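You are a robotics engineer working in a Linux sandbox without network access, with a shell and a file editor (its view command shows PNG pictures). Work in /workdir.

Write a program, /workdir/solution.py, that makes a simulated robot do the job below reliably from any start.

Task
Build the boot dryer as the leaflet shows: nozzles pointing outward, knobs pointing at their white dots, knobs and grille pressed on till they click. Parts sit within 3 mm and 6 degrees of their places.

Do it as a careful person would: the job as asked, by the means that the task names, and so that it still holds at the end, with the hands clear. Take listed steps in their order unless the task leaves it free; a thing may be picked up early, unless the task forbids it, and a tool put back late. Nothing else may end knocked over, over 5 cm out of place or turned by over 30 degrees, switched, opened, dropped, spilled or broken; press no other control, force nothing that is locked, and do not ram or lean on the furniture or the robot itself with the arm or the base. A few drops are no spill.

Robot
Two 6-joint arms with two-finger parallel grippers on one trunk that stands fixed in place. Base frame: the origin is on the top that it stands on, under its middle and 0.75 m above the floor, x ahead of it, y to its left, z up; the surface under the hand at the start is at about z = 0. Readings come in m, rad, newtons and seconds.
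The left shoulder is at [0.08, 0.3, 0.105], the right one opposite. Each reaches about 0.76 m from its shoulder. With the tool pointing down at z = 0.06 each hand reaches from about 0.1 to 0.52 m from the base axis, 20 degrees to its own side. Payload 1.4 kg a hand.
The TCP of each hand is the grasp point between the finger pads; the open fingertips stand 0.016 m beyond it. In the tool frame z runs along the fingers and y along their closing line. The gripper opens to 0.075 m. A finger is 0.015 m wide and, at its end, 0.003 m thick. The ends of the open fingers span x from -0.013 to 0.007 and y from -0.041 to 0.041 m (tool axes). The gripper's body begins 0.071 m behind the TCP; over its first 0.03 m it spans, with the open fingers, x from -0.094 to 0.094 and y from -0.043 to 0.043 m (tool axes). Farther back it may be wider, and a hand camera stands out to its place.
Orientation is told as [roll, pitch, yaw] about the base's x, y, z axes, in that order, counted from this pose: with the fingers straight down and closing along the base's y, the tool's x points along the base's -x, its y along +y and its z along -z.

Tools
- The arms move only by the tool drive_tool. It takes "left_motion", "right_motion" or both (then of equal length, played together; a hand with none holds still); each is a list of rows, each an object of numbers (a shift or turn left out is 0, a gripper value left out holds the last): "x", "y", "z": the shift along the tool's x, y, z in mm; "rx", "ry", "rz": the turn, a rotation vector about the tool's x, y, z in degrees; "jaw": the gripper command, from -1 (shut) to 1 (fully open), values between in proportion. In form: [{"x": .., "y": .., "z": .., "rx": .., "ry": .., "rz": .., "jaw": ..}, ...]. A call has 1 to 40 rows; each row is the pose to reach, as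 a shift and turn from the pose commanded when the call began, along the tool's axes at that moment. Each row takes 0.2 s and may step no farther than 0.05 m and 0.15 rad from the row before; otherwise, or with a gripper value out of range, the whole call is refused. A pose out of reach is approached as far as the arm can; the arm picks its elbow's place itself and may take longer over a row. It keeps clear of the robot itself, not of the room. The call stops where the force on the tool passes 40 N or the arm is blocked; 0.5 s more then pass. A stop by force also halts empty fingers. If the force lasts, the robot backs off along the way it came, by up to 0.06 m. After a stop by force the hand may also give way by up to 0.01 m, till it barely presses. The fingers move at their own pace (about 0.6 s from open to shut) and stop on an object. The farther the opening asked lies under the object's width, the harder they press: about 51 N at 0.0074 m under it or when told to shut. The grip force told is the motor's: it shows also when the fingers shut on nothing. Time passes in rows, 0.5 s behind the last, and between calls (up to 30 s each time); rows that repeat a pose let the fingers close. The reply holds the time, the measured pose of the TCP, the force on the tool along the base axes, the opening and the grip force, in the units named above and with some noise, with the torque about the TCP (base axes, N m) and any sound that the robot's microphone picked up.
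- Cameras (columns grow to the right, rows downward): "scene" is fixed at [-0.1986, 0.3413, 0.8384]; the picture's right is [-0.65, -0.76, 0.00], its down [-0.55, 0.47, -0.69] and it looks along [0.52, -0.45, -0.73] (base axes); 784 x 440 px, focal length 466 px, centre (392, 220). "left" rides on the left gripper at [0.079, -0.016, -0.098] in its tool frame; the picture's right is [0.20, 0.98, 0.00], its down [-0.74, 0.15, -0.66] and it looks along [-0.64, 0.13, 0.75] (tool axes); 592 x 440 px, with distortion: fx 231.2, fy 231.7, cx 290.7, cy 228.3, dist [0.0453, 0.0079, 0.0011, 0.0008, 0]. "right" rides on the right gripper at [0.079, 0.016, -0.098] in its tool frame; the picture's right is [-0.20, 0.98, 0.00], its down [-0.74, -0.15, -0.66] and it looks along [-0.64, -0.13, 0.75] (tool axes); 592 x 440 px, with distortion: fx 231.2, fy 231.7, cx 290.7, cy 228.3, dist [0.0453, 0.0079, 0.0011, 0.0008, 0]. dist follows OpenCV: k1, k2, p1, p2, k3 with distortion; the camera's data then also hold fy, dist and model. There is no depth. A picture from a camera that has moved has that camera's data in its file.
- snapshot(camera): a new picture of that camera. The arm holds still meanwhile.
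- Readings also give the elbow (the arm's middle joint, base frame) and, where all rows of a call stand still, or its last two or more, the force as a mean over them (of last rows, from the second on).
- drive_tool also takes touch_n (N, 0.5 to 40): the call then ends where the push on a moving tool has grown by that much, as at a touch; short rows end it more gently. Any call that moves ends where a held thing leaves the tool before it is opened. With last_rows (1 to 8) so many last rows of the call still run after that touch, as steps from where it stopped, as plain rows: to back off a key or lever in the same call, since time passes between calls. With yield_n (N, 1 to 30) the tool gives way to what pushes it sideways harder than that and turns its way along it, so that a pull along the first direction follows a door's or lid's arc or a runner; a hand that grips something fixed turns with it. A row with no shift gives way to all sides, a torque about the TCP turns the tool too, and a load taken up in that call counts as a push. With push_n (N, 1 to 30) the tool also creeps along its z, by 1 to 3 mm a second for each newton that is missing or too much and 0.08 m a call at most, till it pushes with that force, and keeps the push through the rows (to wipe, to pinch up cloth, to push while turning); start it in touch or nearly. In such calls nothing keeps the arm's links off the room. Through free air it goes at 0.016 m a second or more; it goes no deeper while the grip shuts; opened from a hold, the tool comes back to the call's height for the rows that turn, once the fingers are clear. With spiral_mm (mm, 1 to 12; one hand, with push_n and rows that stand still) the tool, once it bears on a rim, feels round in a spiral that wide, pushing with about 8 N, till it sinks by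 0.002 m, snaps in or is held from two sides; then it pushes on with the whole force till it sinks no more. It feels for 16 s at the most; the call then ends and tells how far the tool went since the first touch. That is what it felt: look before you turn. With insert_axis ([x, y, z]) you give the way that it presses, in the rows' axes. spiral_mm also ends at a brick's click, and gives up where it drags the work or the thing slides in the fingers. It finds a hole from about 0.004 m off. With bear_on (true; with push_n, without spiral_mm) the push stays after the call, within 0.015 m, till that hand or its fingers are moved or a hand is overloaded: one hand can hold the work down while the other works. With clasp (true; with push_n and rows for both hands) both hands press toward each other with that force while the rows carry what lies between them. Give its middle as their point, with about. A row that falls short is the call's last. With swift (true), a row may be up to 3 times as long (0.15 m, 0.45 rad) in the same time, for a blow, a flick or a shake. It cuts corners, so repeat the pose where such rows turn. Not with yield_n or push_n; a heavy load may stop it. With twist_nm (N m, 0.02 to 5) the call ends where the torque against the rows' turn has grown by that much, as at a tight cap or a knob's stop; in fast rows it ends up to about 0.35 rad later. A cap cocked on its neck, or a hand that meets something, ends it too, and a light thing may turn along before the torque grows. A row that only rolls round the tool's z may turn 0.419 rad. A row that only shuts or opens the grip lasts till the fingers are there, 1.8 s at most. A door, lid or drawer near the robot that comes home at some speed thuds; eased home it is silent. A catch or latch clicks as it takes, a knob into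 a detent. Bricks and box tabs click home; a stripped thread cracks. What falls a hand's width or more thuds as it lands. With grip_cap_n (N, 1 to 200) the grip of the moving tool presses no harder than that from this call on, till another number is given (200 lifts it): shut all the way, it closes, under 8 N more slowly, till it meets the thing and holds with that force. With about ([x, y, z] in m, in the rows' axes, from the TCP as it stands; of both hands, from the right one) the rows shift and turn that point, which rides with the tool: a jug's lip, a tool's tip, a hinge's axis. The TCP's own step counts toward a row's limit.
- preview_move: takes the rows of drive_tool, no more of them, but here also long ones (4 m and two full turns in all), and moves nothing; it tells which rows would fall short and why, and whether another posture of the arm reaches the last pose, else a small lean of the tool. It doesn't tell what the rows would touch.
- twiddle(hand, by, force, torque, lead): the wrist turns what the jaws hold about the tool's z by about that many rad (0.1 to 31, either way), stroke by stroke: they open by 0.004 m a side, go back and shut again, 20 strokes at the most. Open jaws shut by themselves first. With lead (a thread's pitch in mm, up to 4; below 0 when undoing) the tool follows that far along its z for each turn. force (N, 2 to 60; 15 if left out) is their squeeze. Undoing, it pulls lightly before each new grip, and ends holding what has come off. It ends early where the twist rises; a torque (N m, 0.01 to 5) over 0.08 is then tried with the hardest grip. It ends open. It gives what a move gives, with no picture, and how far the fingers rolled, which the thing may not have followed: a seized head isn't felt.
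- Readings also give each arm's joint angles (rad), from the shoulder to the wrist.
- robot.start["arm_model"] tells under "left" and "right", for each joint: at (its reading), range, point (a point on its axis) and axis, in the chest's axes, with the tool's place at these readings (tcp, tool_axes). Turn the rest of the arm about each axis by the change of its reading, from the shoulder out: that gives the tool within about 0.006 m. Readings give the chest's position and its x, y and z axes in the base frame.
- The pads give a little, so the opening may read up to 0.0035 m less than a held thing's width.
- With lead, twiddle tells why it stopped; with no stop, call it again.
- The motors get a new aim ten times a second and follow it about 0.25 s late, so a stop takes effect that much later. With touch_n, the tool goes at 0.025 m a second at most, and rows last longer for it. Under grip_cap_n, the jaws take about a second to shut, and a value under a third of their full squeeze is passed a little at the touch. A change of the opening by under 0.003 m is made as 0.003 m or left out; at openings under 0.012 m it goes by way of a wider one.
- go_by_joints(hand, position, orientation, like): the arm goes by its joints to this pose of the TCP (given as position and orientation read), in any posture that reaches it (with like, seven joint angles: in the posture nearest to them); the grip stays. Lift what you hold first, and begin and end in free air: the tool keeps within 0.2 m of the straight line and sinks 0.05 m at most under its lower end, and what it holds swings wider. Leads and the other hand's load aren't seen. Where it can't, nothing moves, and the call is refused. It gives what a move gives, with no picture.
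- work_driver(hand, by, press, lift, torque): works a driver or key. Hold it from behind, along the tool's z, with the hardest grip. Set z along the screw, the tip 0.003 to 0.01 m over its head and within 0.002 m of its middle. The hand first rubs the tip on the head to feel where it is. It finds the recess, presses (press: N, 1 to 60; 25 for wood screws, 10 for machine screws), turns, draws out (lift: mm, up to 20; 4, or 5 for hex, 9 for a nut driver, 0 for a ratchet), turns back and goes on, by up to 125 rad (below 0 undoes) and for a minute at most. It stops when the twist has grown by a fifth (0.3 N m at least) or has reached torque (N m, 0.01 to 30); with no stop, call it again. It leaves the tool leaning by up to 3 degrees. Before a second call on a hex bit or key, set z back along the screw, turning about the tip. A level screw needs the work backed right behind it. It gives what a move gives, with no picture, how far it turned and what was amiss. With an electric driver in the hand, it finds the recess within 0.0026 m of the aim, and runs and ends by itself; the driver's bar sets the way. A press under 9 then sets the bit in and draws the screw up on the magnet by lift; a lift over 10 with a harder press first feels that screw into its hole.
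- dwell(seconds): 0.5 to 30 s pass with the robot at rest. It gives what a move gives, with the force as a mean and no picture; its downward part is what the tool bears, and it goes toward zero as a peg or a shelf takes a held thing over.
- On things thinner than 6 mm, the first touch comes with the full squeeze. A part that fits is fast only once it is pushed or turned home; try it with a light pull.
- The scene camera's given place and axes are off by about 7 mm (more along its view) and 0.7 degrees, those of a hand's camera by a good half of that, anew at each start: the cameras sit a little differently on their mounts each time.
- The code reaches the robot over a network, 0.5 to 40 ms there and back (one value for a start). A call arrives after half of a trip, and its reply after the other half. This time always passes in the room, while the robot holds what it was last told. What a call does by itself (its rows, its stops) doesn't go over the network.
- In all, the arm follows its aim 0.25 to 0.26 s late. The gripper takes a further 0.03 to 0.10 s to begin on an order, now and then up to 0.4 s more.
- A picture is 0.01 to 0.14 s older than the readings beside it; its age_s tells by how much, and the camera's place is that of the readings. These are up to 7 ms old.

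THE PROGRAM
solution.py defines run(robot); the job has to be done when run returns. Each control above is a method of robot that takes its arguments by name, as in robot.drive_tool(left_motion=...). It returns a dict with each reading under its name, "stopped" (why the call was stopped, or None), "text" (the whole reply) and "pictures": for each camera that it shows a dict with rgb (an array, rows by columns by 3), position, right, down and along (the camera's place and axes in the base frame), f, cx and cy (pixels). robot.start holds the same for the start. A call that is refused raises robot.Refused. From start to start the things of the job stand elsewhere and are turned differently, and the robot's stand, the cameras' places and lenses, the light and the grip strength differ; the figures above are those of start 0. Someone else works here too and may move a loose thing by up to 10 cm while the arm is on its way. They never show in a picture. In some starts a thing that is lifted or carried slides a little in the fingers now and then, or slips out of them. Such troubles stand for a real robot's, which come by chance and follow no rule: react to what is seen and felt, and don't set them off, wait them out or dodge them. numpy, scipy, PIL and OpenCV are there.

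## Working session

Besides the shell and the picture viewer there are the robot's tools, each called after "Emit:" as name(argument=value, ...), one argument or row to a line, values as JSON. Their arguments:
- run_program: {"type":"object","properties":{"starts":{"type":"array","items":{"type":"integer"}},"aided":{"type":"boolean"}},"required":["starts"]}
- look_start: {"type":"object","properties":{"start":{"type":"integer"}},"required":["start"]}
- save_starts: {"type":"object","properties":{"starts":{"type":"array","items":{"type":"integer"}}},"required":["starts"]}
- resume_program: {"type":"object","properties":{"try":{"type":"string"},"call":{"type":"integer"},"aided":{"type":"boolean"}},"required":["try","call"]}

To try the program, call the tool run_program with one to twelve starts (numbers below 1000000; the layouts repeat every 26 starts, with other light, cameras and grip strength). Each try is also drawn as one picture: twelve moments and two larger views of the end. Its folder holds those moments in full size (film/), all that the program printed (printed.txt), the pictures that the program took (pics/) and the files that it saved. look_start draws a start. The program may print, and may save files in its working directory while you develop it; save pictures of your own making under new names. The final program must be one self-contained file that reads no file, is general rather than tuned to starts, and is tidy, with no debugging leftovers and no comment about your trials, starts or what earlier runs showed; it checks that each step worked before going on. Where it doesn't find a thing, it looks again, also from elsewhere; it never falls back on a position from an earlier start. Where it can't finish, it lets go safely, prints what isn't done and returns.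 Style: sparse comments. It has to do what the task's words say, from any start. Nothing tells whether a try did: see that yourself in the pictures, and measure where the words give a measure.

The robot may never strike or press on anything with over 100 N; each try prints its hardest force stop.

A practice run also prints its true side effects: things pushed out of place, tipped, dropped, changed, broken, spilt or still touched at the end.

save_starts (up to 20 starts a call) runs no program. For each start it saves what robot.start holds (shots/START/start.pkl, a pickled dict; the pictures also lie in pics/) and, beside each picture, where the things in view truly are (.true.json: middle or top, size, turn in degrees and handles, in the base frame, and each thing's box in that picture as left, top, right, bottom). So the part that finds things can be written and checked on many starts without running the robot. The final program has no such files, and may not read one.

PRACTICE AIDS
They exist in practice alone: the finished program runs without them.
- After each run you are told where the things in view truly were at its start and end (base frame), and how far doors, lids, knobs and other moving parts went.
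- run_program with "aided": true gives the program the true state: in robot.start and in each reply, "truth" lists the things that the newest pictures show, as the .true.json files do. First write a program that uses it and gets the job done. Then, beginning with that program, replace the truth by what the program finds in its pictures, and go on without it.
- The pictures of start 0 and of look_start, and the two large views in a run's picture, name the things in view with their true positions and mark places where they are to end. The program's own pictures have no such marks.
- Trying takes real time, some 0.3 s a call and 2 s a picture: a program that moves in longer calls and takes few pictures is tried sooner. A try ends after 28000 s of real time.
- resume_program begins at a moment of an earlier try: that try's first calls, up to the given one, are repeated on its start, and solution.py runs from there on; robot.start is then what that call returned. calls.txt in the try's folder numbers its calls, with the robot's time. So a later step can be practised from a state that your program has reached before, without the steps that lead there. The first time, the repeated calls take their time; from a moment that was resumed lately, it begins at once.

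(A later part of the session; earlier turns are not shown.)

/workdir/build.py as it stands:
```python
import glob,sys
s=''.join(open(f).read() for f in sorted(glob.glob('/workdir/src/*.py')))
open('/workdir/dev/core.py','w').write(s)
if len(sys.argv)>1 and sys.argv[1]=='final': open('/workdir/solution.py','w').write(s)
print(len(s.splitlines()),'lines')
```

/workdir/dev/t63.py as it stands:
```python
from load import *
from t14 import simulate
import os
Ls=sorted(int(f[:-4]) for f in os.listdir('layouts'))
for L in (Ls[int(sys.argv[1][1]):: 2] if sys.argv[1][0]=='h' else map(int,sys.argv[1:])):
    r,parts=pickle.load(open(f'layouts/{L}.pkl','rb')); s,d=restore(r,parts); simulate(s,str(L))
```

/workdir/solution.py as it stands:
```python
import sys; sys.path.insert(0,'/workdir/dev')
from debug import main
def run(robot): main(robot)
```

```bash
cd /workdir && cat src/80_survey.py src/70_finding.py
```

```text
# ---------------------------------------------------------------- looking round

SEATED = spread_of([0.0012, 0.0012, 0.002], 0.005, 0.08)
DECK_CORNERS = np.array([(108, 123, DECK), (-108, 123, DECK), (-108, -123, DECK), (108, -123, DECK)]) * MM


class Surveyor(Planner):
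    """Moves the arms through free space and keeps the picture of the room up to date."""

    def __init__(self, robot):
        calibration = Calibration()
        super().__init__(calibration, {hand: Arm(robot, hand, calibration) for hand in SHOULDER})
        self.robot = robot
        self.views, self.latest, self.mirages, self.lost_at = [], {}, [], None

    def go(self, arm, goal, gap=None, part=None, held=None):
        """Takes the hand through free air to a posture."""
        if np.isnan(goal).any():
            raise Failed('a pose is out of reach')
        for _ in range(2):
            for via in self.space(arm.hand, max(arm.gap, gap or 0), part, held).route(arm.q, goal):
                stopped = arm.follow([via])
                if part:
                    self.feel(arm, part)
                if stopped or np.abs(arm.q - via).max() > 0.04:
                    arm.adrift = True
                    break
            else:
                if gap and abs(gap - arm.gap) > 0.002:
                    arm.jaws(gap)
                return
        raise Failed('the arm was held up')

    def feel(self, arm, part):
        """Makes sure that a part is still between the fingers."""
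        if arm.gap < 0.002:
            self.lose(part, arm.tool[:3, 3])
            raise Failed(f'the {part.kind.name} slipped out of the fingers')

    def lose(self, part, near):
        self.parts.remove(part)
        self.lost_at = near * [1, 1, 0]
        if part.place:
            part.place.part, part.place.sound, part.place.done = None, False, False

    def park(self, arm):
        if np.abs(arm.q - PARKED).max() > 0.05:
            self.go(arm, PARKED)

    def make_way(self, arm):
        for other in self.arms.values():
            if other is not arm:
                self.park(other)

    def look(self, camera):
        view = View(camera, self.robot.snapshot(camera=camera)['pictures'][camera])
        if camera in self.arms:
            arm, T = self.arms[camera], inv(self.calibration.mount(camera))
            view.q, view.way = arm.q, arm.way
            view.paint(view.free, PALM, T, 0)
            for side, finger in FINGERS.items():
                view.paint(view.free, finger, T @ shift(side * arm.gap / 2 * Y), 0)
            view.free = cv2.erode(view.free, np.ones((7, 7) if camera in self.latest else (25, 25), np.uint8))
        view.pose = self.calibration.camera(view)[0]
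        for other in self.arms.values():
            if other.hand != camera:
                view.blot(*self.bulk(other.hand, other.q))
        self.latest[camera] = view
        return view

    def in_the_way(self, view, *without):
        things = [(part.kind.shape, part.pose) for part in self.parts if part not in without]
        if view.camera in self.arms:
            things += [(FOOT_PLATE, self.calibration.root(view.camera)),
                       (UPPER_ARM, self.calibration.frames(view.camera, view.q)[1])]
        return [(shape, inv(view.pose) @ pose) for shape, pose in things]

    def sight(self, view, blockers=()):
        """Fits the dryer to a picture and learns from it; tells whether it was there."""
        calibration = self.calibration
        T, J, jitter = calibration.expect(view, calibration.dryer, True)
        spread = J @ calibration.cov @ J.T + jitter
        doubt = np.sqrt(spread.diagonal()[:3].max())
        guesses = [(T, spread)]
        if doubt > (0.03 if view.camera == 'scene' else 0.012):
            dark = inv(view.pose) @ dryer_by_colour(view, calibration.dryer, doubt)
            guesses = [(dark, spread_of([0.01, 0.01, 0.015], 0.04, 0.06))] + guesses * int(doubt < 0.04)
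        best = max((search_fit(DRYER, view, *guess, self.rng, blockers) for guess in guesses), key=lambda f: f.score)
        if best.share < 0.45 and best.count >= 100:
            wider = search_fit(DRYER, view, T, spread + spread_of(0.012, 0.035, 0.035), self.rng, blockers)
            best = wider if wider.share > max(0.45, best.share + 0.1) else best
        if best.share < 0.38 or best.count < 100:
            return False
        before = calibration.dryer
        calibration.add(view, best.pose, best.information)
        view.pose = calibration.camera(view)[0]
        for part in self.parts:
            if part.place:
                part.pose = calibration.dryer @ inv(before) @ part.pose
        return True

    def measure(self, view, part, spread, any_yaw=False, least=0.3):
        """A part's pose as a picture shows it, or None."""
        shape, back = part.kind.shape, inv(view.pose)
        blockers = self.in_the_way(view, part) + [(DRYER, back @ self.calibration.dryer)]
        found = search_fit(shape, view, back @ part.pose, spread, self.rng, blockers)
        for T in part.kind.spun(found.pose)[1:] if any_yaw else ():
            other = fit(shape, T, 4 * spread, [(view, np.eye(4), blockers)], (6, 4, 3, 2, 2))
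            found = other if other.score > found.score + 0.05 * found.count else found
        seen = Part(part.kind, part.kind.like(part.pose, view.pose @ found.pose))
        return seen.pose if found.share > least and found.count > 12 and self.colour_share(view, seen) < 0.4 else None

    @staticmethod
    def colour_share(view, part, colour='wood'):
        return np.mean(view.lookup(view.labels, apply(part.pose, part.kind.inside), LABEL['unseen']) == LABEL[colour])

    def hidden(self, view, part):
        return shown_share(view, part.kind.shape, inv(view.pose) @ part.pose, self.in_the_way(view, part)) < 0.5

    def review(self, view, target):
        """Brings the loose parts round a target up to date, and notes any that have gone."""
        for part in [part for part in self.parts if not part.place and part is not target]:
            if norm((part.pose - view.pose)[:3, 3]) < 0.45 and not self.hidden(view, part):
                if self.colour_share(view, part) > 0.9:
                    self.lose(part, part.pose[:3, 3])
                elif norm((part.pose - target.pose)[:3, 3]) < 0.13:
                    pose = self.measure(view, part, on_table(part.pose, 0.003, 0.03))
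                    part.pose = part.pose if pose is None else pose

    def watch(self):
        """Checks by the scene camera whether bare table now shows where a loose part or the dryer stood."""
        views = self.latest['scene'], self.look('scene')
        for part in [part for part in self.parts if not part.place]:
            if self.colour_share(views[0], part) < 0.6 and self.colour_share(views[1], part) > 0.9:
                self.lose(part, part.pose[:3, 3])
        rim = apply(self.calibration.dryer, between(DECK_CORNERS, np.roll(DECK_CORNERS, 1, 0), 12).reshape(-1, 3))
        before, now = (np.sum(view.lookup(view.labels, rim, LABEL['unseen']) == LABEL['wood']) for view in views)
        if now > before + 5:
            self.calibration.loosen(0.05)
            if not self.sight(views[1]):
                for arm in self.arms.values():
                    self.park(arm)
                self.sight(self.look('scene'))

    def views_of(self, part):
        """Takes pictures of a seated part from the sides that tell the most about its pose."""
        shape, options, n = part.kind.shape, [], 1500
        middle = apply(part.pose, shape.middle[None])[0]
        for hand, arm in self.arms.items():
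            view = copy.copy(self.latest[hand])
            yaws, tilts = self.rng.uniform(-2, 2, n), self.rng.uniform(0, 80 * DEG, n)
            aside = self.rng.uniform([-0.12, -0.06, 0.04], [0.0, 0.06, 0.14], (n, 3))
            places = (pointing(middle, yaws, tilts) @ shift(-aside))[:, :3, 3]
            for q in self.lookouts(arm, places, yaws, tilts)[:40]:
                view.pose, view.q = self.calibration.tool(hand, q) @ MOUNT[hand], q
                T = inv(view.pose) @ part.pose
                points, normals, _, _ = visible_edges(view, shape, T, self.in_the_way(view, part))
                rows = (np.c_[normals, np.cross(points, normals)] * view.focal[0] / points[:, 2:]) @ adjoint(T)
                doubt = np.linalg.inv(rows.T @ rows + np.linalg.inv(4 * SEATED)).diagonal()
                parked = np.abs(arm.q - PARKED).max() < 0.05
                options.append(((doubt[5] * (part.kind.turns < 36) + 400 * doubt[2]) * (1 + parked), arm, q, view.pose))
        while options:
            _, arm, q, pose = min(options, key=lambda option: option[0])
            options = [option for option in options if norm((option[3] - pose)[:3, 3]) > 0.06]
            with suppress(Failed):
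                self.make_way(arm)
                self.go(arm, q, OPEN)
                yield self.look(arm.hand)

    def lookouts(self, arm, places, yaws, tilts):
        """The postures with good room among those that point the fingers like this."""
        q = arm.joints(pointing(places, yaws, tilts))
        q = q[joint_room(arm.hand, q) > 0.06]
        return q[self.space(arm.hand, OPEN).clearance(q) > 0.024]

    def calibrate(self, arm, count=8):
        """Looks at the dryer from the postures that teach the most about the arm."""
        calibration, n = self.calibration, 2500
        self.make_way(arm)
        seen = 0
        for attempt in range(2 * count):
            centre = calibration.dryer[:3, 3]
            places = centre + self.rng.uniform([-0.2, -0.25, 0.135], [0.06, 0.25, 0.26], (n, 3))
            toward = centre + 0.08 * X - places
            yaws = np.arctan2(toward[:, 1], toward[:, 0]) + self.rng.uniform(-0.6, 0.6, n)
            q = self.lookouts(arm, places, yaws, self.rng.uniform(0, 40 * DEG, n))
            x, y, depth = (inv(calibration.tool(arm.hand, q) @ MOUNT[arm.hand]) @ [*centre[:2], 0.05, 1]).T[:3]
            good = (np.abs(x / depth) < 0.5) & (np.abs(y / depth + 0.275) < 0.275)
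            if not good.any():
                break
            gain = (depth - 2 * np.abs(x) + self.rng.normal(0, 0.03 * attempt, len(x)))[good]
            if seen:
                gain = [calibration.doubt(arm.hand, posture) for posture in q[good][:120]]
            self.go(arm, q[good][np.argmax(gain)], OPEN)
            arm.take(self.robot.dwell(seconds=0.5))
            view = self.look(arm.hand)
            if self.sight(view):
                self.views.append(view)
                self.guard_leaflet()
                seen += 1
                if seen == count:
                    return
        if seen < count - 3:
            raise Failed('the dryer is not in sight')

    def guard_leaflet(self):
        """Until the leaflet is found, keeps clear of wherever it might stand."""
        if self.leaflet is None:
            behind = standing(self.calibration.dryer[0, 3] + 0.15, 0) @ turn(1, 20 * DEG)
            T, half, corner = slab([0, -0.6, 0], [0.3, 0.6, 0.31])
            self.room['leaflet'] = [(behind @ T, half, corner)]

    def fence(self, views):
        """Walls rise behind and to the right of the table; other things stand beyond its left edge."""
        self.bounds = (_, right, _), (back, left, _) = table_bounds(views)
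        self.room['walls'] = [slab([-1, -2, 0], [2, right, 1]), slab([back, -2, 0], [2, 2, 1]),
                              slab([0.1, left + 0.03, 0], [2, 2, 0.27])]

    def prepare(self):
        self.fence([View('scene', self.robot.start['pictures']['scene'])])
        self.room['unknown'] = [slab([-1, -1, 0], [1, 1, 0.1])]
        self.guard_leaflet()
        for arm in self.arms.values():
            arm.follow([arm.q - [0, 0.25, 0, 0, 0, 0]])
        for arm in self.arms.values():
            self.park(arm)
        for hand in ('right', 'left'):
            self.calibrate(self.arms[hand])
        self.park(self.arms['left'])
        scene = self.look('scene')
        if self.sight(scene):
            self.views.append(scene)
        for view in self.views:
            view.pose = self.calibration.camera(view)[0]
        found = find_leaflet(self.views, self.calibration.dryer)
        if found.share > 0.15:
            self.leaflet = found.pose
            self.room['leaflet'] = LEAFLET.blocks_at(found.pose)

    def coverage(self, view, pose, cells):
        """How well a camera at this pose would show each cell."""
        view = copy.copy(view)
        view.pose, eye = pose, pose[:3, 3]
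        away = norm(cells - eye)
        shown = view.lookup(view.free, cells, 0) * np.clip(1.7 - away / 0.35, 0.3 * (eye[2] > 0.5), 1) * eye[2] / away
        for shape, T in [(DRYER, self.calibration.dryer)] + [(LEAFLET, self.leaflet)] * (self.leaflet is not None):
            back = inv(T)
            shown[shown > 0] *= ~shape.hides(apply(back, eye[None])[0], apply(back, cells[shown > 0]))
        return shown

    def look_round(self, count, near=None, doubtful=()):
        """Adds the pictures that show most of what the others don't: near a point, or of doubtful cells."""
        cells = FLOOR[::4, ::4].reshape(-1, 3)
        cells = cells[((cells > self.bounds[0]) & (cells < self.bounds[1]))[:, :2].all(1) & (distance(STAND, cells) > 0.02)]
        need = np.clip(0.7 + 8 * cells[:, 0], 0.1, 1) if near is None else 0.01 + np.exp(-(norm(cells - near) / 0.15) ** 2)
        for view in self.views:
            need *= 1 - 0.7 * self.coverage(view, view.pose, cells + 0.008 * Z)
        if len(doubtful):
            cells, need = np.r_[cells, doubtful[::12]], np.r_[need, np.full(len(doubtful[::12]), need.max() / 2)]
        cells = cells + 0.008 * Z
        options, n = [], 1200
        for hand, arm in self.arms.items():
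            swing = self.rng.uniform(-2.3, 2.3, n)
            places = SHOULDER[hand][:3, 3] + self.rng.uniform(0.15, 0.5, (n, 1)) * turn(2, swing)[:, :3, 0]
            places[:, 2] = self.rng.uniform(0.14, 0.26, n)
            for q in self.lookouts(arm, places, swing + self.rng.uniform(-1.5, 1.5, n), self.rng.uniform(-0.3, 0.4, n))[:120]:
                pose = self.calibration.tool(hand, q) @ self.calibration.mount(hand)
                options.append((hand, q, self.coverage(self.latest[hand], pose, cells)))
        chosen = []
        for _ in range(min(count, len(options))):
            chosen.append(options.pop(np.argmax([shown @ need for _, _, shown in options])))
            need *= 1 - 0.7 * chosen[-1][2]
        for hand, q, _ in sorted(chosen, key=lambda option: (option[0], option[1][0])):
            try:
                self.make_way(self.arms[hand])
                self.go(self.arms[hand], q, OPEN)
            except Failed:
                continue
            self.views.append(self.look(hand))

    def missing(self):
        kinds = [place.kind for step in self.steps for place in step]
        for part in self.parts:
            kinds.remove(part.kind)
        return kinds

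    def detect(self, fallen=False):
        """Adds the missing parts that the pictures show; gives the cells that they leave in doubt."""
        dryer = self.calibration.dryer
        known = [(DRYER, dryer, ['black'])] + [(part.kind.shape, part.pose, [part.kind.colour]) for part in self.parts]
        blocks = DRYER.blocks_at(dryer) + self.room['walls'] + [(T, half + 0.016, corner) for T, half, corner in STAND]
        if self.leaflet is not None:
            known.append((LEAFLET, self.leaflet, ['white', 'black']))
            T, half, corner = slab([0, -0.2, 0], [0.4, 0.2, 1])
            blocks.append((self.leaflet @ T, half, corner))
        evidence, others = Evidence(self.views, self.bounds, known), [thing[:2] for thing in known]
        floor = evidence.points[:, :, 0] * [1, 1, 0]
        levels = {0: distance(blocks, floor) > 0.012, DECK * MM: distance(DRYER.blocks_at(dryer), floor + 0.02 * Z) < 0}
        missing, offers = self.missing(), []
        for kind in dict.fromkeys(missing):
            for level, rest in itertools.islice(itertools.product(levels, kind.rests), None if fallen else 1):
                for score, pose in evidence.peaks(kind, raised(rest, level), missing.count(kind) + 2, levels[level]):
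                    if score > 0.05:
                        pose, share = confirm(kind.shape, [pose], self.views, others)
                        offers.append((score + 2 * share - 0.3 * self.refuted(kind, pose), Part(kind, pose)))
        for place in self.open_places() if fallen else ():
            if place.kind in missing and not place.part and (not place.below or place.below.part):
                seat = dryer @ place.pose()
                poses = [seat, raised(seat, 0.8 * place.depth)]
                pose, share = confirm(place.kind.shape, np.concatenate([*map(place.kind.spun, poses)]), self.views, others)
                offers.append((3.5 * share * (share > 0.5), Part(place.kind, pose, place)))
        for merit, part in sorted(offers, key=lambda offer: -offer[0]):
            taken = [block for other in self.parts if not (part.place and other.place) for block in other.blocks]
            if merit > 0.9 and part.kind in self.missing() and distance(taken, apply(part.pose, part.kind.inside)).min() > 0:
                if part.kind.turns < 36 and lean(part.pose) < 0.3:
                    part.pose = confirm(part.kind.shape, part.kind.spun(part.pose), self.views, others)[0]
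                elif part.kind.turns == 36 and lean(part.pose) > 0.3:
                    part.pose = part.pose @ turn(2, np.arctan2(-part.pose[2, 1], -part.pose[2, 0]))
                self.parts.append(part)
                if part.place:
                    part.place.part = part
        blocks += [block for part in self.parts for block in part.blocks]
        return floor[(evidence.votes[LABEL['wood'], :, :, 0] < 0.1) & (distance(blocks, floor) > 0.015)]

    def refuted(self, kind, pose):
        """How often a close look has failed to show such a part like this."""
        return sum(other.kind is kind and norm(to_twist(inv(other.pose) @ pose) / np.repeat([0.02, 0.5], 3)) < 1
                   for other in self.mirages)

    def search(self):
        """Looks until all parts are found, keeping the hands above any that aren't."""
        near, self.lost_at = self.lost_at, None
        self.room['unknown'] = [slab([-1, -1, 0], [1, 1, 0.1])]
        try:
            self.look_round(*((10,) if near is None else (3, near)))
            for part in [part for part in self.parts if near is not None and norm(part.pose[:3, 3] - near) < 0.3]:
                others = [(other.kind.shape, other.pose) for other in self.parts if other is not part]
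                others.append((DRYER, self.calibration.dryer))
                if not part.place and 0 < confirm(part.kind.shape, [part.pose], self.views, others)[1] < 0.25:
                    self.parts.remove(part)
            for attempt in range(5):
                doubtful = self.detect(near is not None or attempt > 2)
                if not self.missing() or attempt == 4:
                    break
                self.look_round(3, near if attempt < 1 else None, doubtful)
        finally:
            self.views = []
            del self.room['unknown']


# ---------------------------------------------------------------- finding things

CELL = 0.005
FLOOR = grid(np.arange(-0.1, 0.9, CELL), np.arange(-1, 0.9, CELL), [0.0])[:, :, 0]


def worth(colour):
    """What each label tells about a point being inside a thing of this colour."""
    table = np.zeros(len(LABEL), np.float32)
    table[[LABEL['wood'], LABEL[colour]]] = -2, 1
    return table


def table_bounds(views):
    """The lowest and the highest corner of the table top."""
    wood = np.any([view.lookup(view.labels, FLOOR, LABEL['unseen']) == LABEL['wood'] for view in views], 0)
    cells = FLOOR[cv2.morphologyEx(wood.astype(np.uint8), cv2.MORPH_OPEN, np.ones((7, 7))) > 0]
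    if len(cells) < 2000:
        raise Failed('the table is not in sight')
    low, high = np.percentile(cells, [0.1, 99.9], 0)
    return np.array([low, np.maximum(high, SHOULDER['left'][:3, 3] * Y + 0.05 * Y)])


def likeliest(views, colour, points, places, bias=0):
    """Of many places (x, y, yaw) of a big thing, the one where its points show its colour best."""
    poses = shift(places * [1, 1, 0]) @ turn(2, places[:, 2])
    points = apply(poses, points)
    score = sum(worth(colour)[view.lookup(view.labels, points, LABEL['unseen'])].mean(1) for view in views)
    return poses[np.argmax(score / len(views) + bias)]


def dryer_by_colour(view, guess, doubt):
    steps = np.linspace(-1, 1, 31) * min(3 * doubt, 0.25)
    places = grid(steps, steps, np.arange(-5, 6) * min(7 * DEG, doubt)).reshape(-1, 3)
    deck = grid(np.linspace(-110, 110, 6), np.linspace(-125, 125, 6), [DECK]).reshape(-1, 3) * MM
    bias = -0.03 * (norm(places[:, :2]) / doubt) ** 2
    return likeliest([view], 'black', deck, places + [*guess[:2, 3], heading(guess)], bias)


def find_leaflet(views, dryer):
    """The leaflet stands at the front of the bright patch behind the dryer where no wood shows."""
    x, y = dryer[:2, 3]
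    places = grid(x + np.arange(0.1, 0.36, 0.008), y + np.arange(-0.25, 0.25, 0.01), np.arange(-2, 3) * 4 * DEG)
    places = places.reshape(-1, 3)
    face = apply(LEAFLET.blocks[0][0], grid([-1], np.linspace(-0.97, 0.97, 11), [-0.97, -0.8, -0.5]).reshape(-1, 3)
                 * LEAFLET.blocks[0][1])
    pose = likeliest(views, 'white', face, places, -2 * places[:, 0])
    sights = [(view, inv(view.pose), [(DRYER, inv(view.pose) @ dryer)]) for view in views]
    return fit(LEAFLET, pose, spread_of([0.015, 0.015, 0.001], 0.003, 0.05), sights, (14, 10, 6, 4, 3))


class Evidence:
    """For each colour, how well the pictures agree that a point over the table is in an unknown thing."""

    LEVEL = 0.01

    def __init__(self, views, bounds, known):
        """known lists the shape, the pose and the colours of things that are accounted for."""
        self.low = bounds[0] + [0, 0, self.LEVEL / 2]
        axes = [np.arange(a, b, CELL) for a, b in zip(*bounds[:, :2])] + [np.arange(self.low[2], 0.1, self.LEVEL)]
        self.points = grid(*axes)
        self.votes = np.zeros((len(LABEL),) + self.points.shape[:3], np.float32)
        for view in views:
            labels = view.labels.copy()
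            for shape, pose, colours in known:
                outline = np.zeros_like(labels)
                view.paint(outline, shape, inv(view.pose) @ pose, 1)
                outline = cv2.dilate(outline, np.ones((5, 5), np.uint8)) > 0
                labels[outline & np.isin(labels, [LABEL[colour] for colour in colours])] = LABEL['unseen']
            weight = 1 / (0.5 + (norm(self.points[:, :, :1] - view.pose[:3, 3]) / 0.35) ** 2)
            seen = view.lookup(labels, self.points, LABEL['unseen'])
            for label, votes in enumerate(self.votes[:-1]):
                votes += weight * (seen == label)

    def peaks(self, kind, rest, count, allowed):
        """The best few poses for a part in a rest on the allowed cells: its colour within it and free air round it."""
        total = self.votes.sum(0) + 0.3
        coloured = np.tensordot(worth(kind.colour), self.votes, 1) / total
        empty = np.minimum((4 * self.votes[LABEL['wood']] + 0.3) / total - 1, 0)
        nx, ny, nz = total.shape
        poses = turn(2, kind.yaws(rest)) @ rest
        scores = np.zeros((len(poses), nx, ny), np.float32)
        for volume, probes in ((coloured, kind.inside), (empty, kind.around)):
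            volume = np.pad(volume, ((24, 24), (24, 24), (0, 0)), 'edge')
            for score, pose in zip(scores, poses):
                cells = np.rint(apply(pose, probes) / [CELL, CELL, self.LEVEL] + [24, 24, -0.5]).astype(int)
                cells = cells[(cells[:, 2] >= 0) & (cells[:, 2] < nz)]
                for i, j, k in cells:
                    score += volume[i:i + nx, j:j + ny, k] / len(cells)
        floor, found = self.points[:, :, 0], []
        best = np.where(allowed, scores.max(0), -3)
        for _ in range(count):
            i, j = np.unravel_index(best.argmax(), best.shape)
            found.append((best[i, j], shift(floor[i, j] * [1, 1, 0]) @ poses[scores[:, i, j].argmax()]))
            best[norm(floor - floor[i, j]) < 0.035] = -3
        return found


def shown_share(view, shape, T, blockers):
    """The share of a shape's edges that nothing hides and that lie in the picture."""
    eye = inv(T)[:3, 3]
    points, _, _, shown = shape.edges(eye)
    return len(visible_edges(view, shape, T, blockers)[0]) / (1 + (~shape.hides(eye, points[shown])).sum())


def confirm(shape, poses, views, others):
    """The best of some poses, fitted to the pictures that show it largest, and the share of edges that match."""
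    middle, sights = apply(poses[0], shape.middle[None]), []
    for view in sorted(views, key=lambda view: norm(middle[0] - view.pose[:3, 3]) / view.focal[0]):
        if len(sights) < 4 and view.lookup(view.free, middle, 0)[0]:
            blockers = [(other, inv(view.pose) @ there) for other, there in others]
            if shown_share(view, shape, inv(view.pose) @ poses[0], blockers) > 0.35:
                sights.append((view, inv(view.pose), blockers))
    if not sights:
        return poses[0], 0
    if lean(poses[0]) > 0.3:
        poses = [poses[0], *leanings(shape, poses[0], sights)]
    trials = [[fit(shape, pose, on_table(pose, 0.004, 0.15), [sight], (6, 4, 3, 2)) for sight in sights] for pose in poses]
    fits = max(trials, key=lambda fits: sum(found.score for found in fits))
    twist = np.average([to_twist(inv(fits[0].pose) @ found.pose) for found in fits], 0,
                       [found.hits * found.share ** 2 + 1e-6 for found in fits])
    return fits[0].pose @ from_twist(twist), np.mean(sorted(found.share for found in fits)[-2:])


def leanings(shape, pose, sights):
    """Ways in which a part may lie, flat or propped up, as the pictures suggest."""
    middle, rng = shift(apply(pose, shape.middle[None])[0]), np.random.default_rng(0)
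    ground = apply(pose, shape.corners)[:, 2].min()
    for way, (view, back, blockers) in itertools.product([0 * X, *circle(4)], sights[:2]):
        start = middle @ from_twist(np.r_[0, 0, 0, 0.45 * way]) @ inv(middle) @ pose
        start = raised(start, ground - apply(start, shape.corners)[:, 2].min())
        found = view.pose @ search_fit(shape, view, back @ start, on_table(start, 0.005, 0.2), rng, blockers).pose
        ray = (middle - view.pose)[:3, 3]
        found = shift(ray / ray[2] * (ground - apply(found, shape.corners)[:, 2].min())) @ found
        yield fit(shape, found, on_table(found, 0.005, 0.2), sights).pose


def on_table(pose, position, yaw):
    """The spread of a thing that may have slid and turned; unless it stands on the table, it may lean too."""
    height, tilt = (0.0012, 0.003) if lean(pose) < 0.05 and pose[2, 3] < 0.01 else (0.5 * position, yaw)
    A = adjoint(inv(pose) @ shift(apply(pose, 0.03 * Z[None])[0]))
    return A @ spread_of([position, position, height], tilt, yaw) @ A.T
```

```bash
cd /workdir/dev && python3 - <<'EOF'
s=open('t63.py').read()
if 'reaches' not in s:
    s=s.replace("import os\n","import os\nArm.reaches=lambda self,tool,gap: True\n")
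    open('t63.py','w').write(s)
EOF
cd /workdir && python3 build.py && cd dev && (timeout 570 python3 t63.py h0 > /tmp/h0.txt 2>&1 & timeout 570 python3 t63.py h1 > /tmp/h1.txt 2>&1; wait); cat /tmp/h0.txt /tmp/h1.txt
```

```text
2410 lines
0: fiR-6 ceR6 grR6 heR18 tiR12 drR0 drR0 drL24 drR30(6) aiR12 aiR24 aiL36 aiR30 exR24 exL48 boR42[30] boR@66 boR>42~ boR42[-10] boR@60 shR24[-50] shR@12[-10] shR@78 shL42 41s
2: ceL30 fiL>0 fiL0 grL12 heR12 tiR12 drL0 drR0 drL-6 drR-6 aiR12 aiL12 aiL12 aiR12 exR24 exL24 boL>-36 boL42[-60] boR@54 boR>12 boL42 shL>12 shL30 shR24 73s
4: ceR18 fiL6 grL12 aiR>6 heR12 tiL12 drL0 drR0 drR0 drL0 aiR12 aiR12 aiL18 aiL24 exR24 exL24 boR>-6 boR42 boL>0 boL42(5) shR24 shL24 47s
6: ceL24 fiL24 grL12 heR12 tiR0 drL0 drL0 drR0 drR0 aiR12 aiL12 aiL18 aiR54 exR24 exL24 boL>12 boL48 boR42 shL30 shR24 31s
9: ceR36 fiR6 grR12 heR0 tiR6 drR0 drR0 drR0 drR0 aiR12 aiR18 aiL30 aiR42 exR18 exR42 boR24[80] boR@60[20] boR@72 boL>12 boR42 shR24[-50] shR@12[-10] shL@78 shR30 33s
11: ceR>-24~ ceR18 fiL12 grL12 heR12 tiR6 drR0 drL0 drR0 drL24 aiL12 aiR12 aiL18 aiR18 exR24 exL>-18 exL24 boL>-6 boL48[20] boL@66 boR>6 boR42 shR24 shR24 55s
13: ceR24 fiR6 grR12 heR12 tiR0 drR0 drR0 drL-12 drR-12 aiR12 aiR18 aiR18 aiL24 exR48 exR48 boR>6 boR30[60] boL@96[20] boR@72 boL>-36 boR42 shR24[-60] shR@6[-20] shL@78 shR24 52s
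15: ceR6(-3) fiL24 grL-12 heR18 tiR0 drR0 drL0 drR0 drL6 aiR12 aiL12 aiR18 aiL48 exR24 exL>-18 exL18 boL42(4) boR>-24 boR42 shL24 shR18 39s
17: ceR42 fiR6 grR6 heR0 tiR6 drR18 drL30(6) drL30(6) drR36(0) aiR12 aiR12 aiR12 aiR24 exR18 exR18 boR30[40] boR@66 boR24(5)[-60] boL@84 shR18[30] shR@18 shL>12 shL42 43s
19: ceL12 fiL6 grL6 heL24 tiR18 drR0 drL0 drR-6 drL24 aiR12 aiL12 aiL18 aiL42 exL24 exR30 boL>-36 boL42[-50] boR@60 boR>12 boL42 shR42(4) shL24 39s
21: ceR24 fiL24 grR12 heR6 tiR12 drR0 drR0 drL0 drL-12 aiR12 aiR12 aiL18 aiL24 exR18 exR30 boR24[60] boL@66[10] boL@60 boL>-36 boR42 shL48 shR12 29s
23: ceR12 fiL30 grR24 heR30 tiR12 drR0 drR0 drL-6 drR12 aiR12 aiR12 aiL18 aiL30 exR24 exL42 boR>-42~ boR42[50] boL@66 boL>42~ boR42 shL>0 shL48 shR24 38s
1: ceL30 fiL6 grL12 heR18 tiR6 drL0 drL0 drR0 drR-6 aiL12 aiR18 aiL18 aiR-6 exL24 exR24 boL>6 boL48[30] boL@66 boR>6 boR48[-30] boR@60 shL30 shR30 57s
3: ceR24 fiL6 grL18 heR12 tiR12 drL0 drL6 drR0 drL-6 aiR12 aiL12 aiL18 aiR12 exL24 exR24 boR30[90] boL@54[10] boL@60 boL30[-100] boR@60[-10] boR@60 shR30 shL30 36s
5: ceR30(-6) fiL6 grL12 heR-12 tiR18 drR6 drL6 drL0 drR-12 aiL12 aiL12 aiL12 aiL18 exL36 exR48 boR>6 boL42[-50] boR@60 boL>18~ boL42 shL36 shL18 45s
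8: ceR24 fiR-12 grR12 heR12 tiR12 drR0 drR0 drR0 drL-12 aiR18 aiR18 aiL24 aiR42 exR18 exL48 boR42[30] boL@96<a 7s 0.8m> boR>-42~ boR42 shR24[-60] shR@12[-10] shL@66(5) shR30 38s
10: ceR12 fiL>-30 fiR6 grL36 heR12 tiR0 drR0 drL0 drL0 drR18 aiL18 aiL24 aiL48 aiR48 exR24 exL42 boR30[80] boL@66[20] boL@66 boL>-36 boR42 shL>-30 shL42 shR24 41s
12: ceR24 fiR18 grR6 heR12 tiR12 drR0 drR0 drL-12 drL36(1) aiR12 aiR18 aiL24 aiR48 exR18 exR42 boR42[40] boL@90 boL>0 boR42 shR24[-40] shL@78 shR>18 shR18 41s
14: ceR18 fiL24 grL30 heR12 tiR18 drL0 drR0 drR24 drR-12(5) aiL12 aiR24 aiL30 aiR48 exR24 exL36 boR36[70] boL@66 boL>6 boR42 shR36 shL24 29s
16: ceR30 fiL24 grR36 heR12 tiR-6 drR0 drR0 drR-6 drL12 aiL12 aiR12 aiR18 aiL30 exL36 exR48 boL>12 boR42[50] boL@60 boR>-42~ boR42[-20] boL@66 shL>0 shL42 shR>12 shR24 58s
18: ceR>-12 ceR42 fiL6 grL12 heR12 tiR12 drL0 drL0 drR0 drR-12 aiL18 aiL24 aiR24 aiR36 exL30 exL18 boL>-36 boL24[-100] boR@60[-30] boR@66 boR>-30~ boL42 shR36 shL18 52s
20: ceR12 fiL>6 fiR6 grL24 heR6 tiL12 drL0 drR0 drR-12 drL>-24 drL-12 aiR12 aiL12 aiR18 aiR24 exL30 exR36 boR30[90] boL@60[20] boL@66 boL>12 boR42 shR48 shR24 43s
22: ceR12 fiR-12 grR30 heR12 tiR12 drR0 drL0 drL24(8) drR30(4) aiR12 aiL12 aiL30 aiR24 exR24 exL36 boR42[50] boL@60 boL>12 boR42 shR42 shR24 30s
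24: ceR18 fiL18 grL12(5) heR36 tiR6 drR0 drL0 drL-6 drR0 aiR12 aiL12 aiR12 aiL18 exL30 exR30 boR30[80] boL@60[20] boL@66 boR>12 boR42 shR36 shL>12 shL24 45s
```

```bash
cd /workdir && cat src/10_shapes.py
```

```text
# ---------------------------------------------------------------- shapes

def slab(low, high, corner=0.0):
    """A block: its pose, its half sizes and the radius of its four upright corners."""
    return shift(np.add(low, high) / 2), np.subtract(high, low) / 2, corner


def post(a, b, radius):
    T = shift(np.add(a, b) / 2)
    T[:3, :3] = Rotation.align_vectors([np.subtract(b, a)], [Z])[0].as_matrix()
    return T, np.array([radius, radius, norm(np.subtract(b, a)) / 2]), radius


def distance(blocks, points, reach=0.08):
    """Signed distance from each point to the nearest block, at most reach."""
    flat = points.reshape(-1, 3).T.astype(np.float32)
    out = np.full(flat.shape[1], reach)
    for T, half, corner in blocks if flat.size else ():
        size = np.abs(T[:3, :3]) @ half + reach
        near = np.flatnonzero((np.abs(flat - T[:3, 3:].astype(np.float32)) < size[:, None]).all(0))
        if len(near):
            x, y, z = np.abs(T[:3, :3].T @ (flat[:, near] - T[:3, 3:])) - (half - [corner, corner, 0])[:, None]
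            side = np.hypot(x.clip(0), y.clip(0)) + np.maximum(x, y).clip(None, 0) - corner
            gap = np.hypot(side.clip(0), z.clip(0)) + np.maximum(side, z).clip(None, 0)
            out[near] = np.minimum(out[near], gap)
    return out.reshape(points.shape[:-1])


class Shape:
    """A thing's edges, its curved outlines, the convex solids that hide things and the blocks that bound it.

    Built in millimetres. A line's sign is +1 where its outer side is the brighter one, -1 where it is
    the darker one and 0 where either may be; it shows only from the side that `face` points to.
    A line with a fillet is a rounded right-angled corner.
    """

    def __init__(self):
        self.lines, self.sweeps, self.solids, self.blocks = [], [], [], []
        self.colour = None

    def line(self, points, tangent, outward, sign=0, face=(0, 0, 0), fillet=0):
        tangent, outward, face = (np.broadcast_to(np.array(v, float), points.shape) for v in (tangent, outward, face))
        sign, fillet = np.full((2, len(points)), [[sign], [fillet * MM]])
        self.lines.append((points * MM, unit(tangent), unit(outward), sign, face, fillet))

    def segment(self, a, b, outward, n, sign=0, face=(0, 0, 0), fillet=0):
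        self.line(between(a, b, n), np.subtract(b, a), outward, sign, face, fillet)

    def rim(self, r, z, up, n, fillet):
        """The rounded upper (up is +1) or lower (-1) end of an upright rod."""
        u = circle(n)
        self.line(u * r + z * Z, np.cross(Z, u), u + up * Z, fillet=fillet)

    def ring(self, r, z, n, sign=0, side=0, at=(0, 0)):
        """A circle on a top face (side 0), or only its near (+1) or far (-1) half."""
        u = circle(n)
        self.line(u * r + [*at, z], np.cross(Z, u), u, sign, side * u if side else Z)

    def sweep(self, centres, axes, radii, slopes):
        self.sweeps.append((centres * MM, axes, radii * MM, slopes))

    def solid(self, corners):
        corners = np.asarray(corners, float) * MM
        self.solids.append((corners, np.unique(ConvexHull(corners).equations.round(7), axis=0)))

    def rod(self, r, z0, z1, n, at=(0, 0), r1=None):
        r1 = r1 or r
        self.sweep(between([*at, z0], [*at, z1], n), np.tile(Z, (n, 1)), between(r, r1, n),
                   np.full(n, (r1 - r) / (z1 - z0)))
        self.solid(np.r_[circle(16) * r + [*at, z0], circle(16) * r1 + [*at, z1]])
        self.blocks.append(post(np.array([*at, z0]) * MM, np.array([*at, z1]) * MM, r * MM))

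    def can(self, r, height, top, foot, n, m, r1=None):
        """A rod from the ground up, with fillets at its top and its foot."""
        self.rod(r, 0, height, n, r1=r1)
        self.rim(r1 or r, height, 1, m, top)
        self.rim(r, 0, -1, m, foot)

    def box(self, hx, hy, z0, z1, top, foot, side, n):
        for k, (j, z, fillet) in itertools.product((1, -1), ((1, z1, top), (-1, z0, foot))):
            self.segment((2 - hx, k * hy, z), (hx - 2, k * hy, z), (0, k, j), n, fillet=fillet)
            self.segment((k * hx, 2 - hy, z), (k * hx, hy - 2, z), (k, 0, j), n // 3, fillet=fillet)
            self.segment((k * hx, j * hy, z0 + 2), (k * hx, j * hy, z1 - 2), (k, j, 0), n, fillet=side)
        self.solid(list(itertools.product((hx, -hx), (hy, -hy), (z0, z1))))
        self.blocks.append(slab(np.array([-hx, -hy, z0]) * MM, np.array([hx, hy, z1]) * MM))

    def finish(self):
        self.lines = [np.concatenate(column) for column in zip(*self.lines)]
        self.sweeps = [np.concatenate(column) for column in zip(*self.sweeps)]
        self.corners = np.concatenate([corners for corners, _ in self.solids])
        self.middle = (self.corners.min(0) + self.corners.max(0)) / 2
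        return self

    def blocks_at(self, pose):
        return [(pose @ T, half, corner) for T, half, corner in self.blocks]

    def probes(self, scale=1.0, grow=0.0):
        """Points all over the shape's blocks, shrunk or grown."""
        ring = np.r_[circle(8), [0 * Z]]
        return np.concatenate([apply(T, ((ring if corner else np.sign(ring)) + k * Z) * (half * scale + grow))
                               for T, half, corner in self.blocks
                               for k in np.linspace(-1, 1, 2 + int(half[2] / 0.015))])

    def edges(self, eye):
        """Edge points as seen from eye, their normals across the line of sight, signs and visibility."""
        points, tangent, outward, sign, face, fillet = self.lines
        ray = unit(points - eye)
        normal = np.cross(ray, tangent)
        shown = ((face * ray).sum(1) <= 0) & (norm(normal) > 0.12)
        normal = unit(normal) * np.where((normal * outward).sum(1) < 0, -1, 1)[:, None]
        points = points + fillet[:, None] * (normal - np.sqrt(2) * outward)
        shown &= (fillet == 0) | ((normal * outward).sum(1) > np.sqrt(0.5))
        if self.sweeps:
            centres, axes, radii, slopes = self.sweeps
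            along = ((eye - centres) * axes).sum(1)
            across = eye - centres - along[:, None] * axes
            c = ((radii + slopes * along) / np.maximum(norm(across), 1e-6)).clip(-1, 1)[:, None]
            for k in (1, -1):
                u = c * unit(across) + k * np.sqrt(1 - c * c) * np.cross(axes, unit(across))
                points = np.r_[points, centres + radii[:, None] * u]
                normal = np.r_[normal, unit(u - slopes[:, None] * axes)]
                shown = np.r_[shown, np.abs(c[:, 0]) < 0.97]
                sign = np.r_[sign, 0 * radii]
        return points, normal, sign, shown

    def hides(self, eye, points, grow=-0.7 * MM):
        hidden = np.zeros(len(points), bool)
        for _, planes in self.solids:
            rate = (points - eye) @ planes[:, :3].T
            t = -(planes[:, :3] @ eye + planes[:, 3] - grow) / np.where(np.abs(rate) < 1e-12, 1e-12, rate)
            hidden |= np.where(rate < 0, t, 0).max(1) < np.where(rate < 0, 1, t).min(1).clip(None, 1)
        return hidden


DECK, SPIGOT_TOP = 49.8, 84
SPIGOTS = [(68.2, 85.2), (68.2, -85.2), (-68, 85.2), (-68, -85.2)]
WELL_X, SLOT_X, HEAT_X, TIMER_X = 30.1, 97, -37.7, -91.9


def dryer_shape(r=15.3, vent=11.65, bar=1.2, well=24.25, lip=55.85, wall=26.9, sx=7.45, sy=20.8, edge=1.05):
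    s = Shape()
    hx, hy, corner = 120, 135, 22.3
    for z, inset, side in ((DECK - 0.4, 0.4, -1), (DECK - edge, 0.2, 1), (4.1, 0, 1)):
        for k, u in enumerate(np.split(circle(24), 4)):
            centre = [(hx - corner) * (1, -1, -1, 1)[k], (hy - corner) * (1, 1, -1, -1)[k], z]
            s.line(u * (corner - inset) + centre, np.cross(Z, u), u, 0, side * u)
        for k in (1, -1):
            x, y = k * (hx - inset), k * (hy - inset)
            s.segment((x, corner - hy, z), (x, hy - corner, z), k * X, 30, 0, side * k * X)
            s.segment((corner - hx, y, z), (hx - corner, y, z), k * Y, 26, 0, side * k * Y)
    rim = circle(16) * corner + np.sign(circle(16)) * [hx - corner, hy - corner, 0]
    s.solid(np.r_[rim + 4.1 * Z, rim + (DECK - 0.4) * Z])
    s.blocks.append(slab(np.array([-hx, -hy, 0]) * MM, np.array([hx, hy, DECK]) * MM, corner * MM))
    s.blocks.append(post(WELL_X * MM * X, np.array([WELL_X, 0, 56]) * MM, 27 * MM))
    for x, y in SPIGOTS:
        s.rod(r, DECK, SPIGOT_TOP - 1.5, 8, (x, y))
        s.ring(r, DECK, 24, side=1, at=(x, y))
        s.ring(vent, SPIGOT_TOP, 24, 1, at=(x, y))
        for a, b in itertools.product((X, -X), (Y, -Y)):
            for out, run in ((a, b), (b, a)):
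                start = np.array([x, y, SPIGOT_TOP]) + bar * out
                s.segment(start + 3 * run, start + 10 * run, out, 2, -1, Z)
    s.ring(well, lip, 48, 1, at=(WELL_X, 0))
    s.ring(wall, DECK, 40, side=1, at=(WELL_X, 0))
    for k in (1, -1):
        s.segment((SLOT_X + k * sx, -18, DECK), (SLOT_X + k * sx, 18, DECK), k * X, 10, 1, Z)
        s.segment((SLOT_X - 5, k * sy, DECK), (SLOT_X + 5, k * sy, DECK), k * Y, 4, 1, Z)
    for x in (HEAT_X, TIMER_X):
        s.ring(3.04, DECK, 16, -1, at=(x, 23))
        s.ring(2.6, 57, 8, -1, at=(x, 0))
    return s.finish()


def tube_shape(height, r, step, length=19.85, spigot=15.45, ledge=1.1, foot=0.1, top=3.7, vent=11.55):
    s = Shape()
    shoulder = height - length
    s.can(r, shoulder, ledge, foot, int(height // 6), 40)
    s.ring(step, shoulder, 40, side=1)
    s.rod(spigot, shoulder, height - 1.5, 5)
    s.rim(spigot, height, 1, 32, top)
    s.ring(vent, height, 24, 1)
    return s.finish()


def cup_shape(wall=12.9, top=0.1, foot=1.4, inner=27.7, hub=20.16, hole=15.8):
    s = Shape()
    s.can(30, wall, top, foot, 4, 56)
    s.ring(inner, wall, 48, 1)
    s.ring(hub, 14, 40, -1)
    s.ring(hole, 14, 40, 1)
    s.solid(np.r_[circle(16) * hub, circle(16) * hub + 14 * Z])
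    return s.finish()


def grille_shape(r=29.87, height=21.6, top=2.5, foot=0.4, first=24.15, pitch=5.51, width=2.54):
    s = Shape()
    s.can(r, height, top, foot, 6, 56)
    for k in range(3):
        s.ring(first - k * pitch, height, 24, 1)
        s.ring(first - k * pitch - width, height, 24, -1)
    return s.finish()


def filter_shape(r=23.9, disc=12.4, top=0.5, foot=2.8, green=20.8, level=12.2, hx=16, hy=3, fin=1):
    s = Shape()
    s.can(r, disc, top, foot, 3, 48)
    s.ring(green, level, 40, 1)
    s.box(hx, hy, level, 28, fin, 0.1, fin, 6)
    return s.finish()


def cedar_shape(hx=20, hy=6.85, height=45, top=2.7, foot=1, side=0.1):
    s = Shape()
    s.box(hx, hy, 0, height, top, foot, side, 15)
    return s.finish()


def knob_shape(r, r1, end, top=2.6, foot=0.2, height=18.5, start=1.6, half=1.75, level=18.2):
    s = Shape()
    s.can(r, height, top, foot, 6, 32, r1)
    for k in (1, -1):
        s.segment((start + 1, k * half, level), (end - 1, k * half, level), k * Y, 8, -1, Z)
    s.segment((start, -0.5, level), (start, 0.5, level), -X, 1, -1, Z)
    return s.finish()


def nozzle_shape(spine, mouth, radii=(18.45, 17.2, 20.05, 11.27), collar=32, foot=0.3, r=18.72):
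    """A collar and a spout that follows a cubic Bezier curve; spine holds x and z of its last three points."""
    s = Shape()
    s.rod(r, 0, collar, 8)
    s.rim(r, 0, -1, 40, foot)
    curve = BPoly(np.c_[np.insert([(0, collar), *spine], 1, 0, 1), radii][:, None], [0, 1])

    def stations(t):
        value, speed = curve(t), curve(t, 1)
        return value[:, :3], unit(speed[:, :3]), value[:, 3], speed[:, 3] / norm(speed[:, :3])

    s.sweep(*stations(between(0, 1, 18)))
    centres, axes, radii, _ = stations(np.linspace(0, 1, 5))
    spokes = [circle(24) @ [np.cross(Y, axis), Y, axis] for axis in axes]
    rings = [centre + r * u for centre, r, u in zip(centres, radii, spokes)]
    for k in range(4):
        s.solid(np.r_[rings[k], rings[k + 1]])
        s.blocks.append(post(centres[k] * MM, centres[k + 1] * MM, radii[k:k + 2].mean() * MM))
    out, tangent = spokes[-1], np.cross(axes[-1], spokes[-1])
    s.line(rings[-1], tangent, out + axes[-1], fillet=0.1)
    if mouth:
        s.line(centres[-1] + mouth * out, tangent, out, 1, axes[-1])
    return s.finish()


def leaflet_shape(half=206, length=295, tip=28 * DEG):
    s = Shape()
    top = length * np.array([np.sin(tip), 0, np.cos(tip)])
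    s.segment(-half * Y, half * Y, -top, 40)
    s.segment(top - half * Y, top + half * Y, top, 20)
    for k in (1, -1):
        s.segment(k * half * Y, top + k * half * Y, k * Y, 25)
    s.solid([a + k * half * Y for a in (0 * top, top, top * [1, 0, 0]) for k in (1, -1)])
    T, size, corner = slab(np.array([0, -half, 0]) * MM, np.array([20, half, length]) * MM)
    s.blocks.append((turn(1, tip) @ T, size, corner))
    return s.finish()


def finger_shape(side):
    """One finger in the tool frame with the jaws shut; side is the sign of its y."""
    s = Shape()
    tip = [(6, 0, 16), (2, 0, 16), (6, 3, 16), (2, 3, 16)]
    knee = [(6, 0, 3), (-10, 0, 6), (6, 5, 3), (-10, 5, 6)]
    root = [(10, 3, -60), (-68, 3, -48), (10, 24, -58), (-68, 24, -48)]
    plate = [(10, 3, -70), (-68, 3, -70), (10, 24, -70), (-68, 24, -70)]
    for lower, upper in ((tip, knee), (knee, root), (root, plate)):
        s.solid(np.array(lower + upper) * [1, side, 1])
    s.segment((6, 0, 0), (6, 0, 1), X, 1)
    return s.finish()


def screen(*spans):
    """A box on the robot that only matters for what it hides."""
    s = Shape()
    s.solid(list(itertools.product(*spans)))
    return s


DRYER = dryer_shape()
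LEAFLET = leaflet_shape()
FINGERS = {side: finger_shape(side) for side in (1, -1)}
PALM = screen((13, -94), (55, -55), (-69, -110))
UPPER_ARM = screen((32, -32), (36, -36), (-30, 150))
FOOT_PLATE = screen((28, -28), (95, -95), (-65, -45))
```

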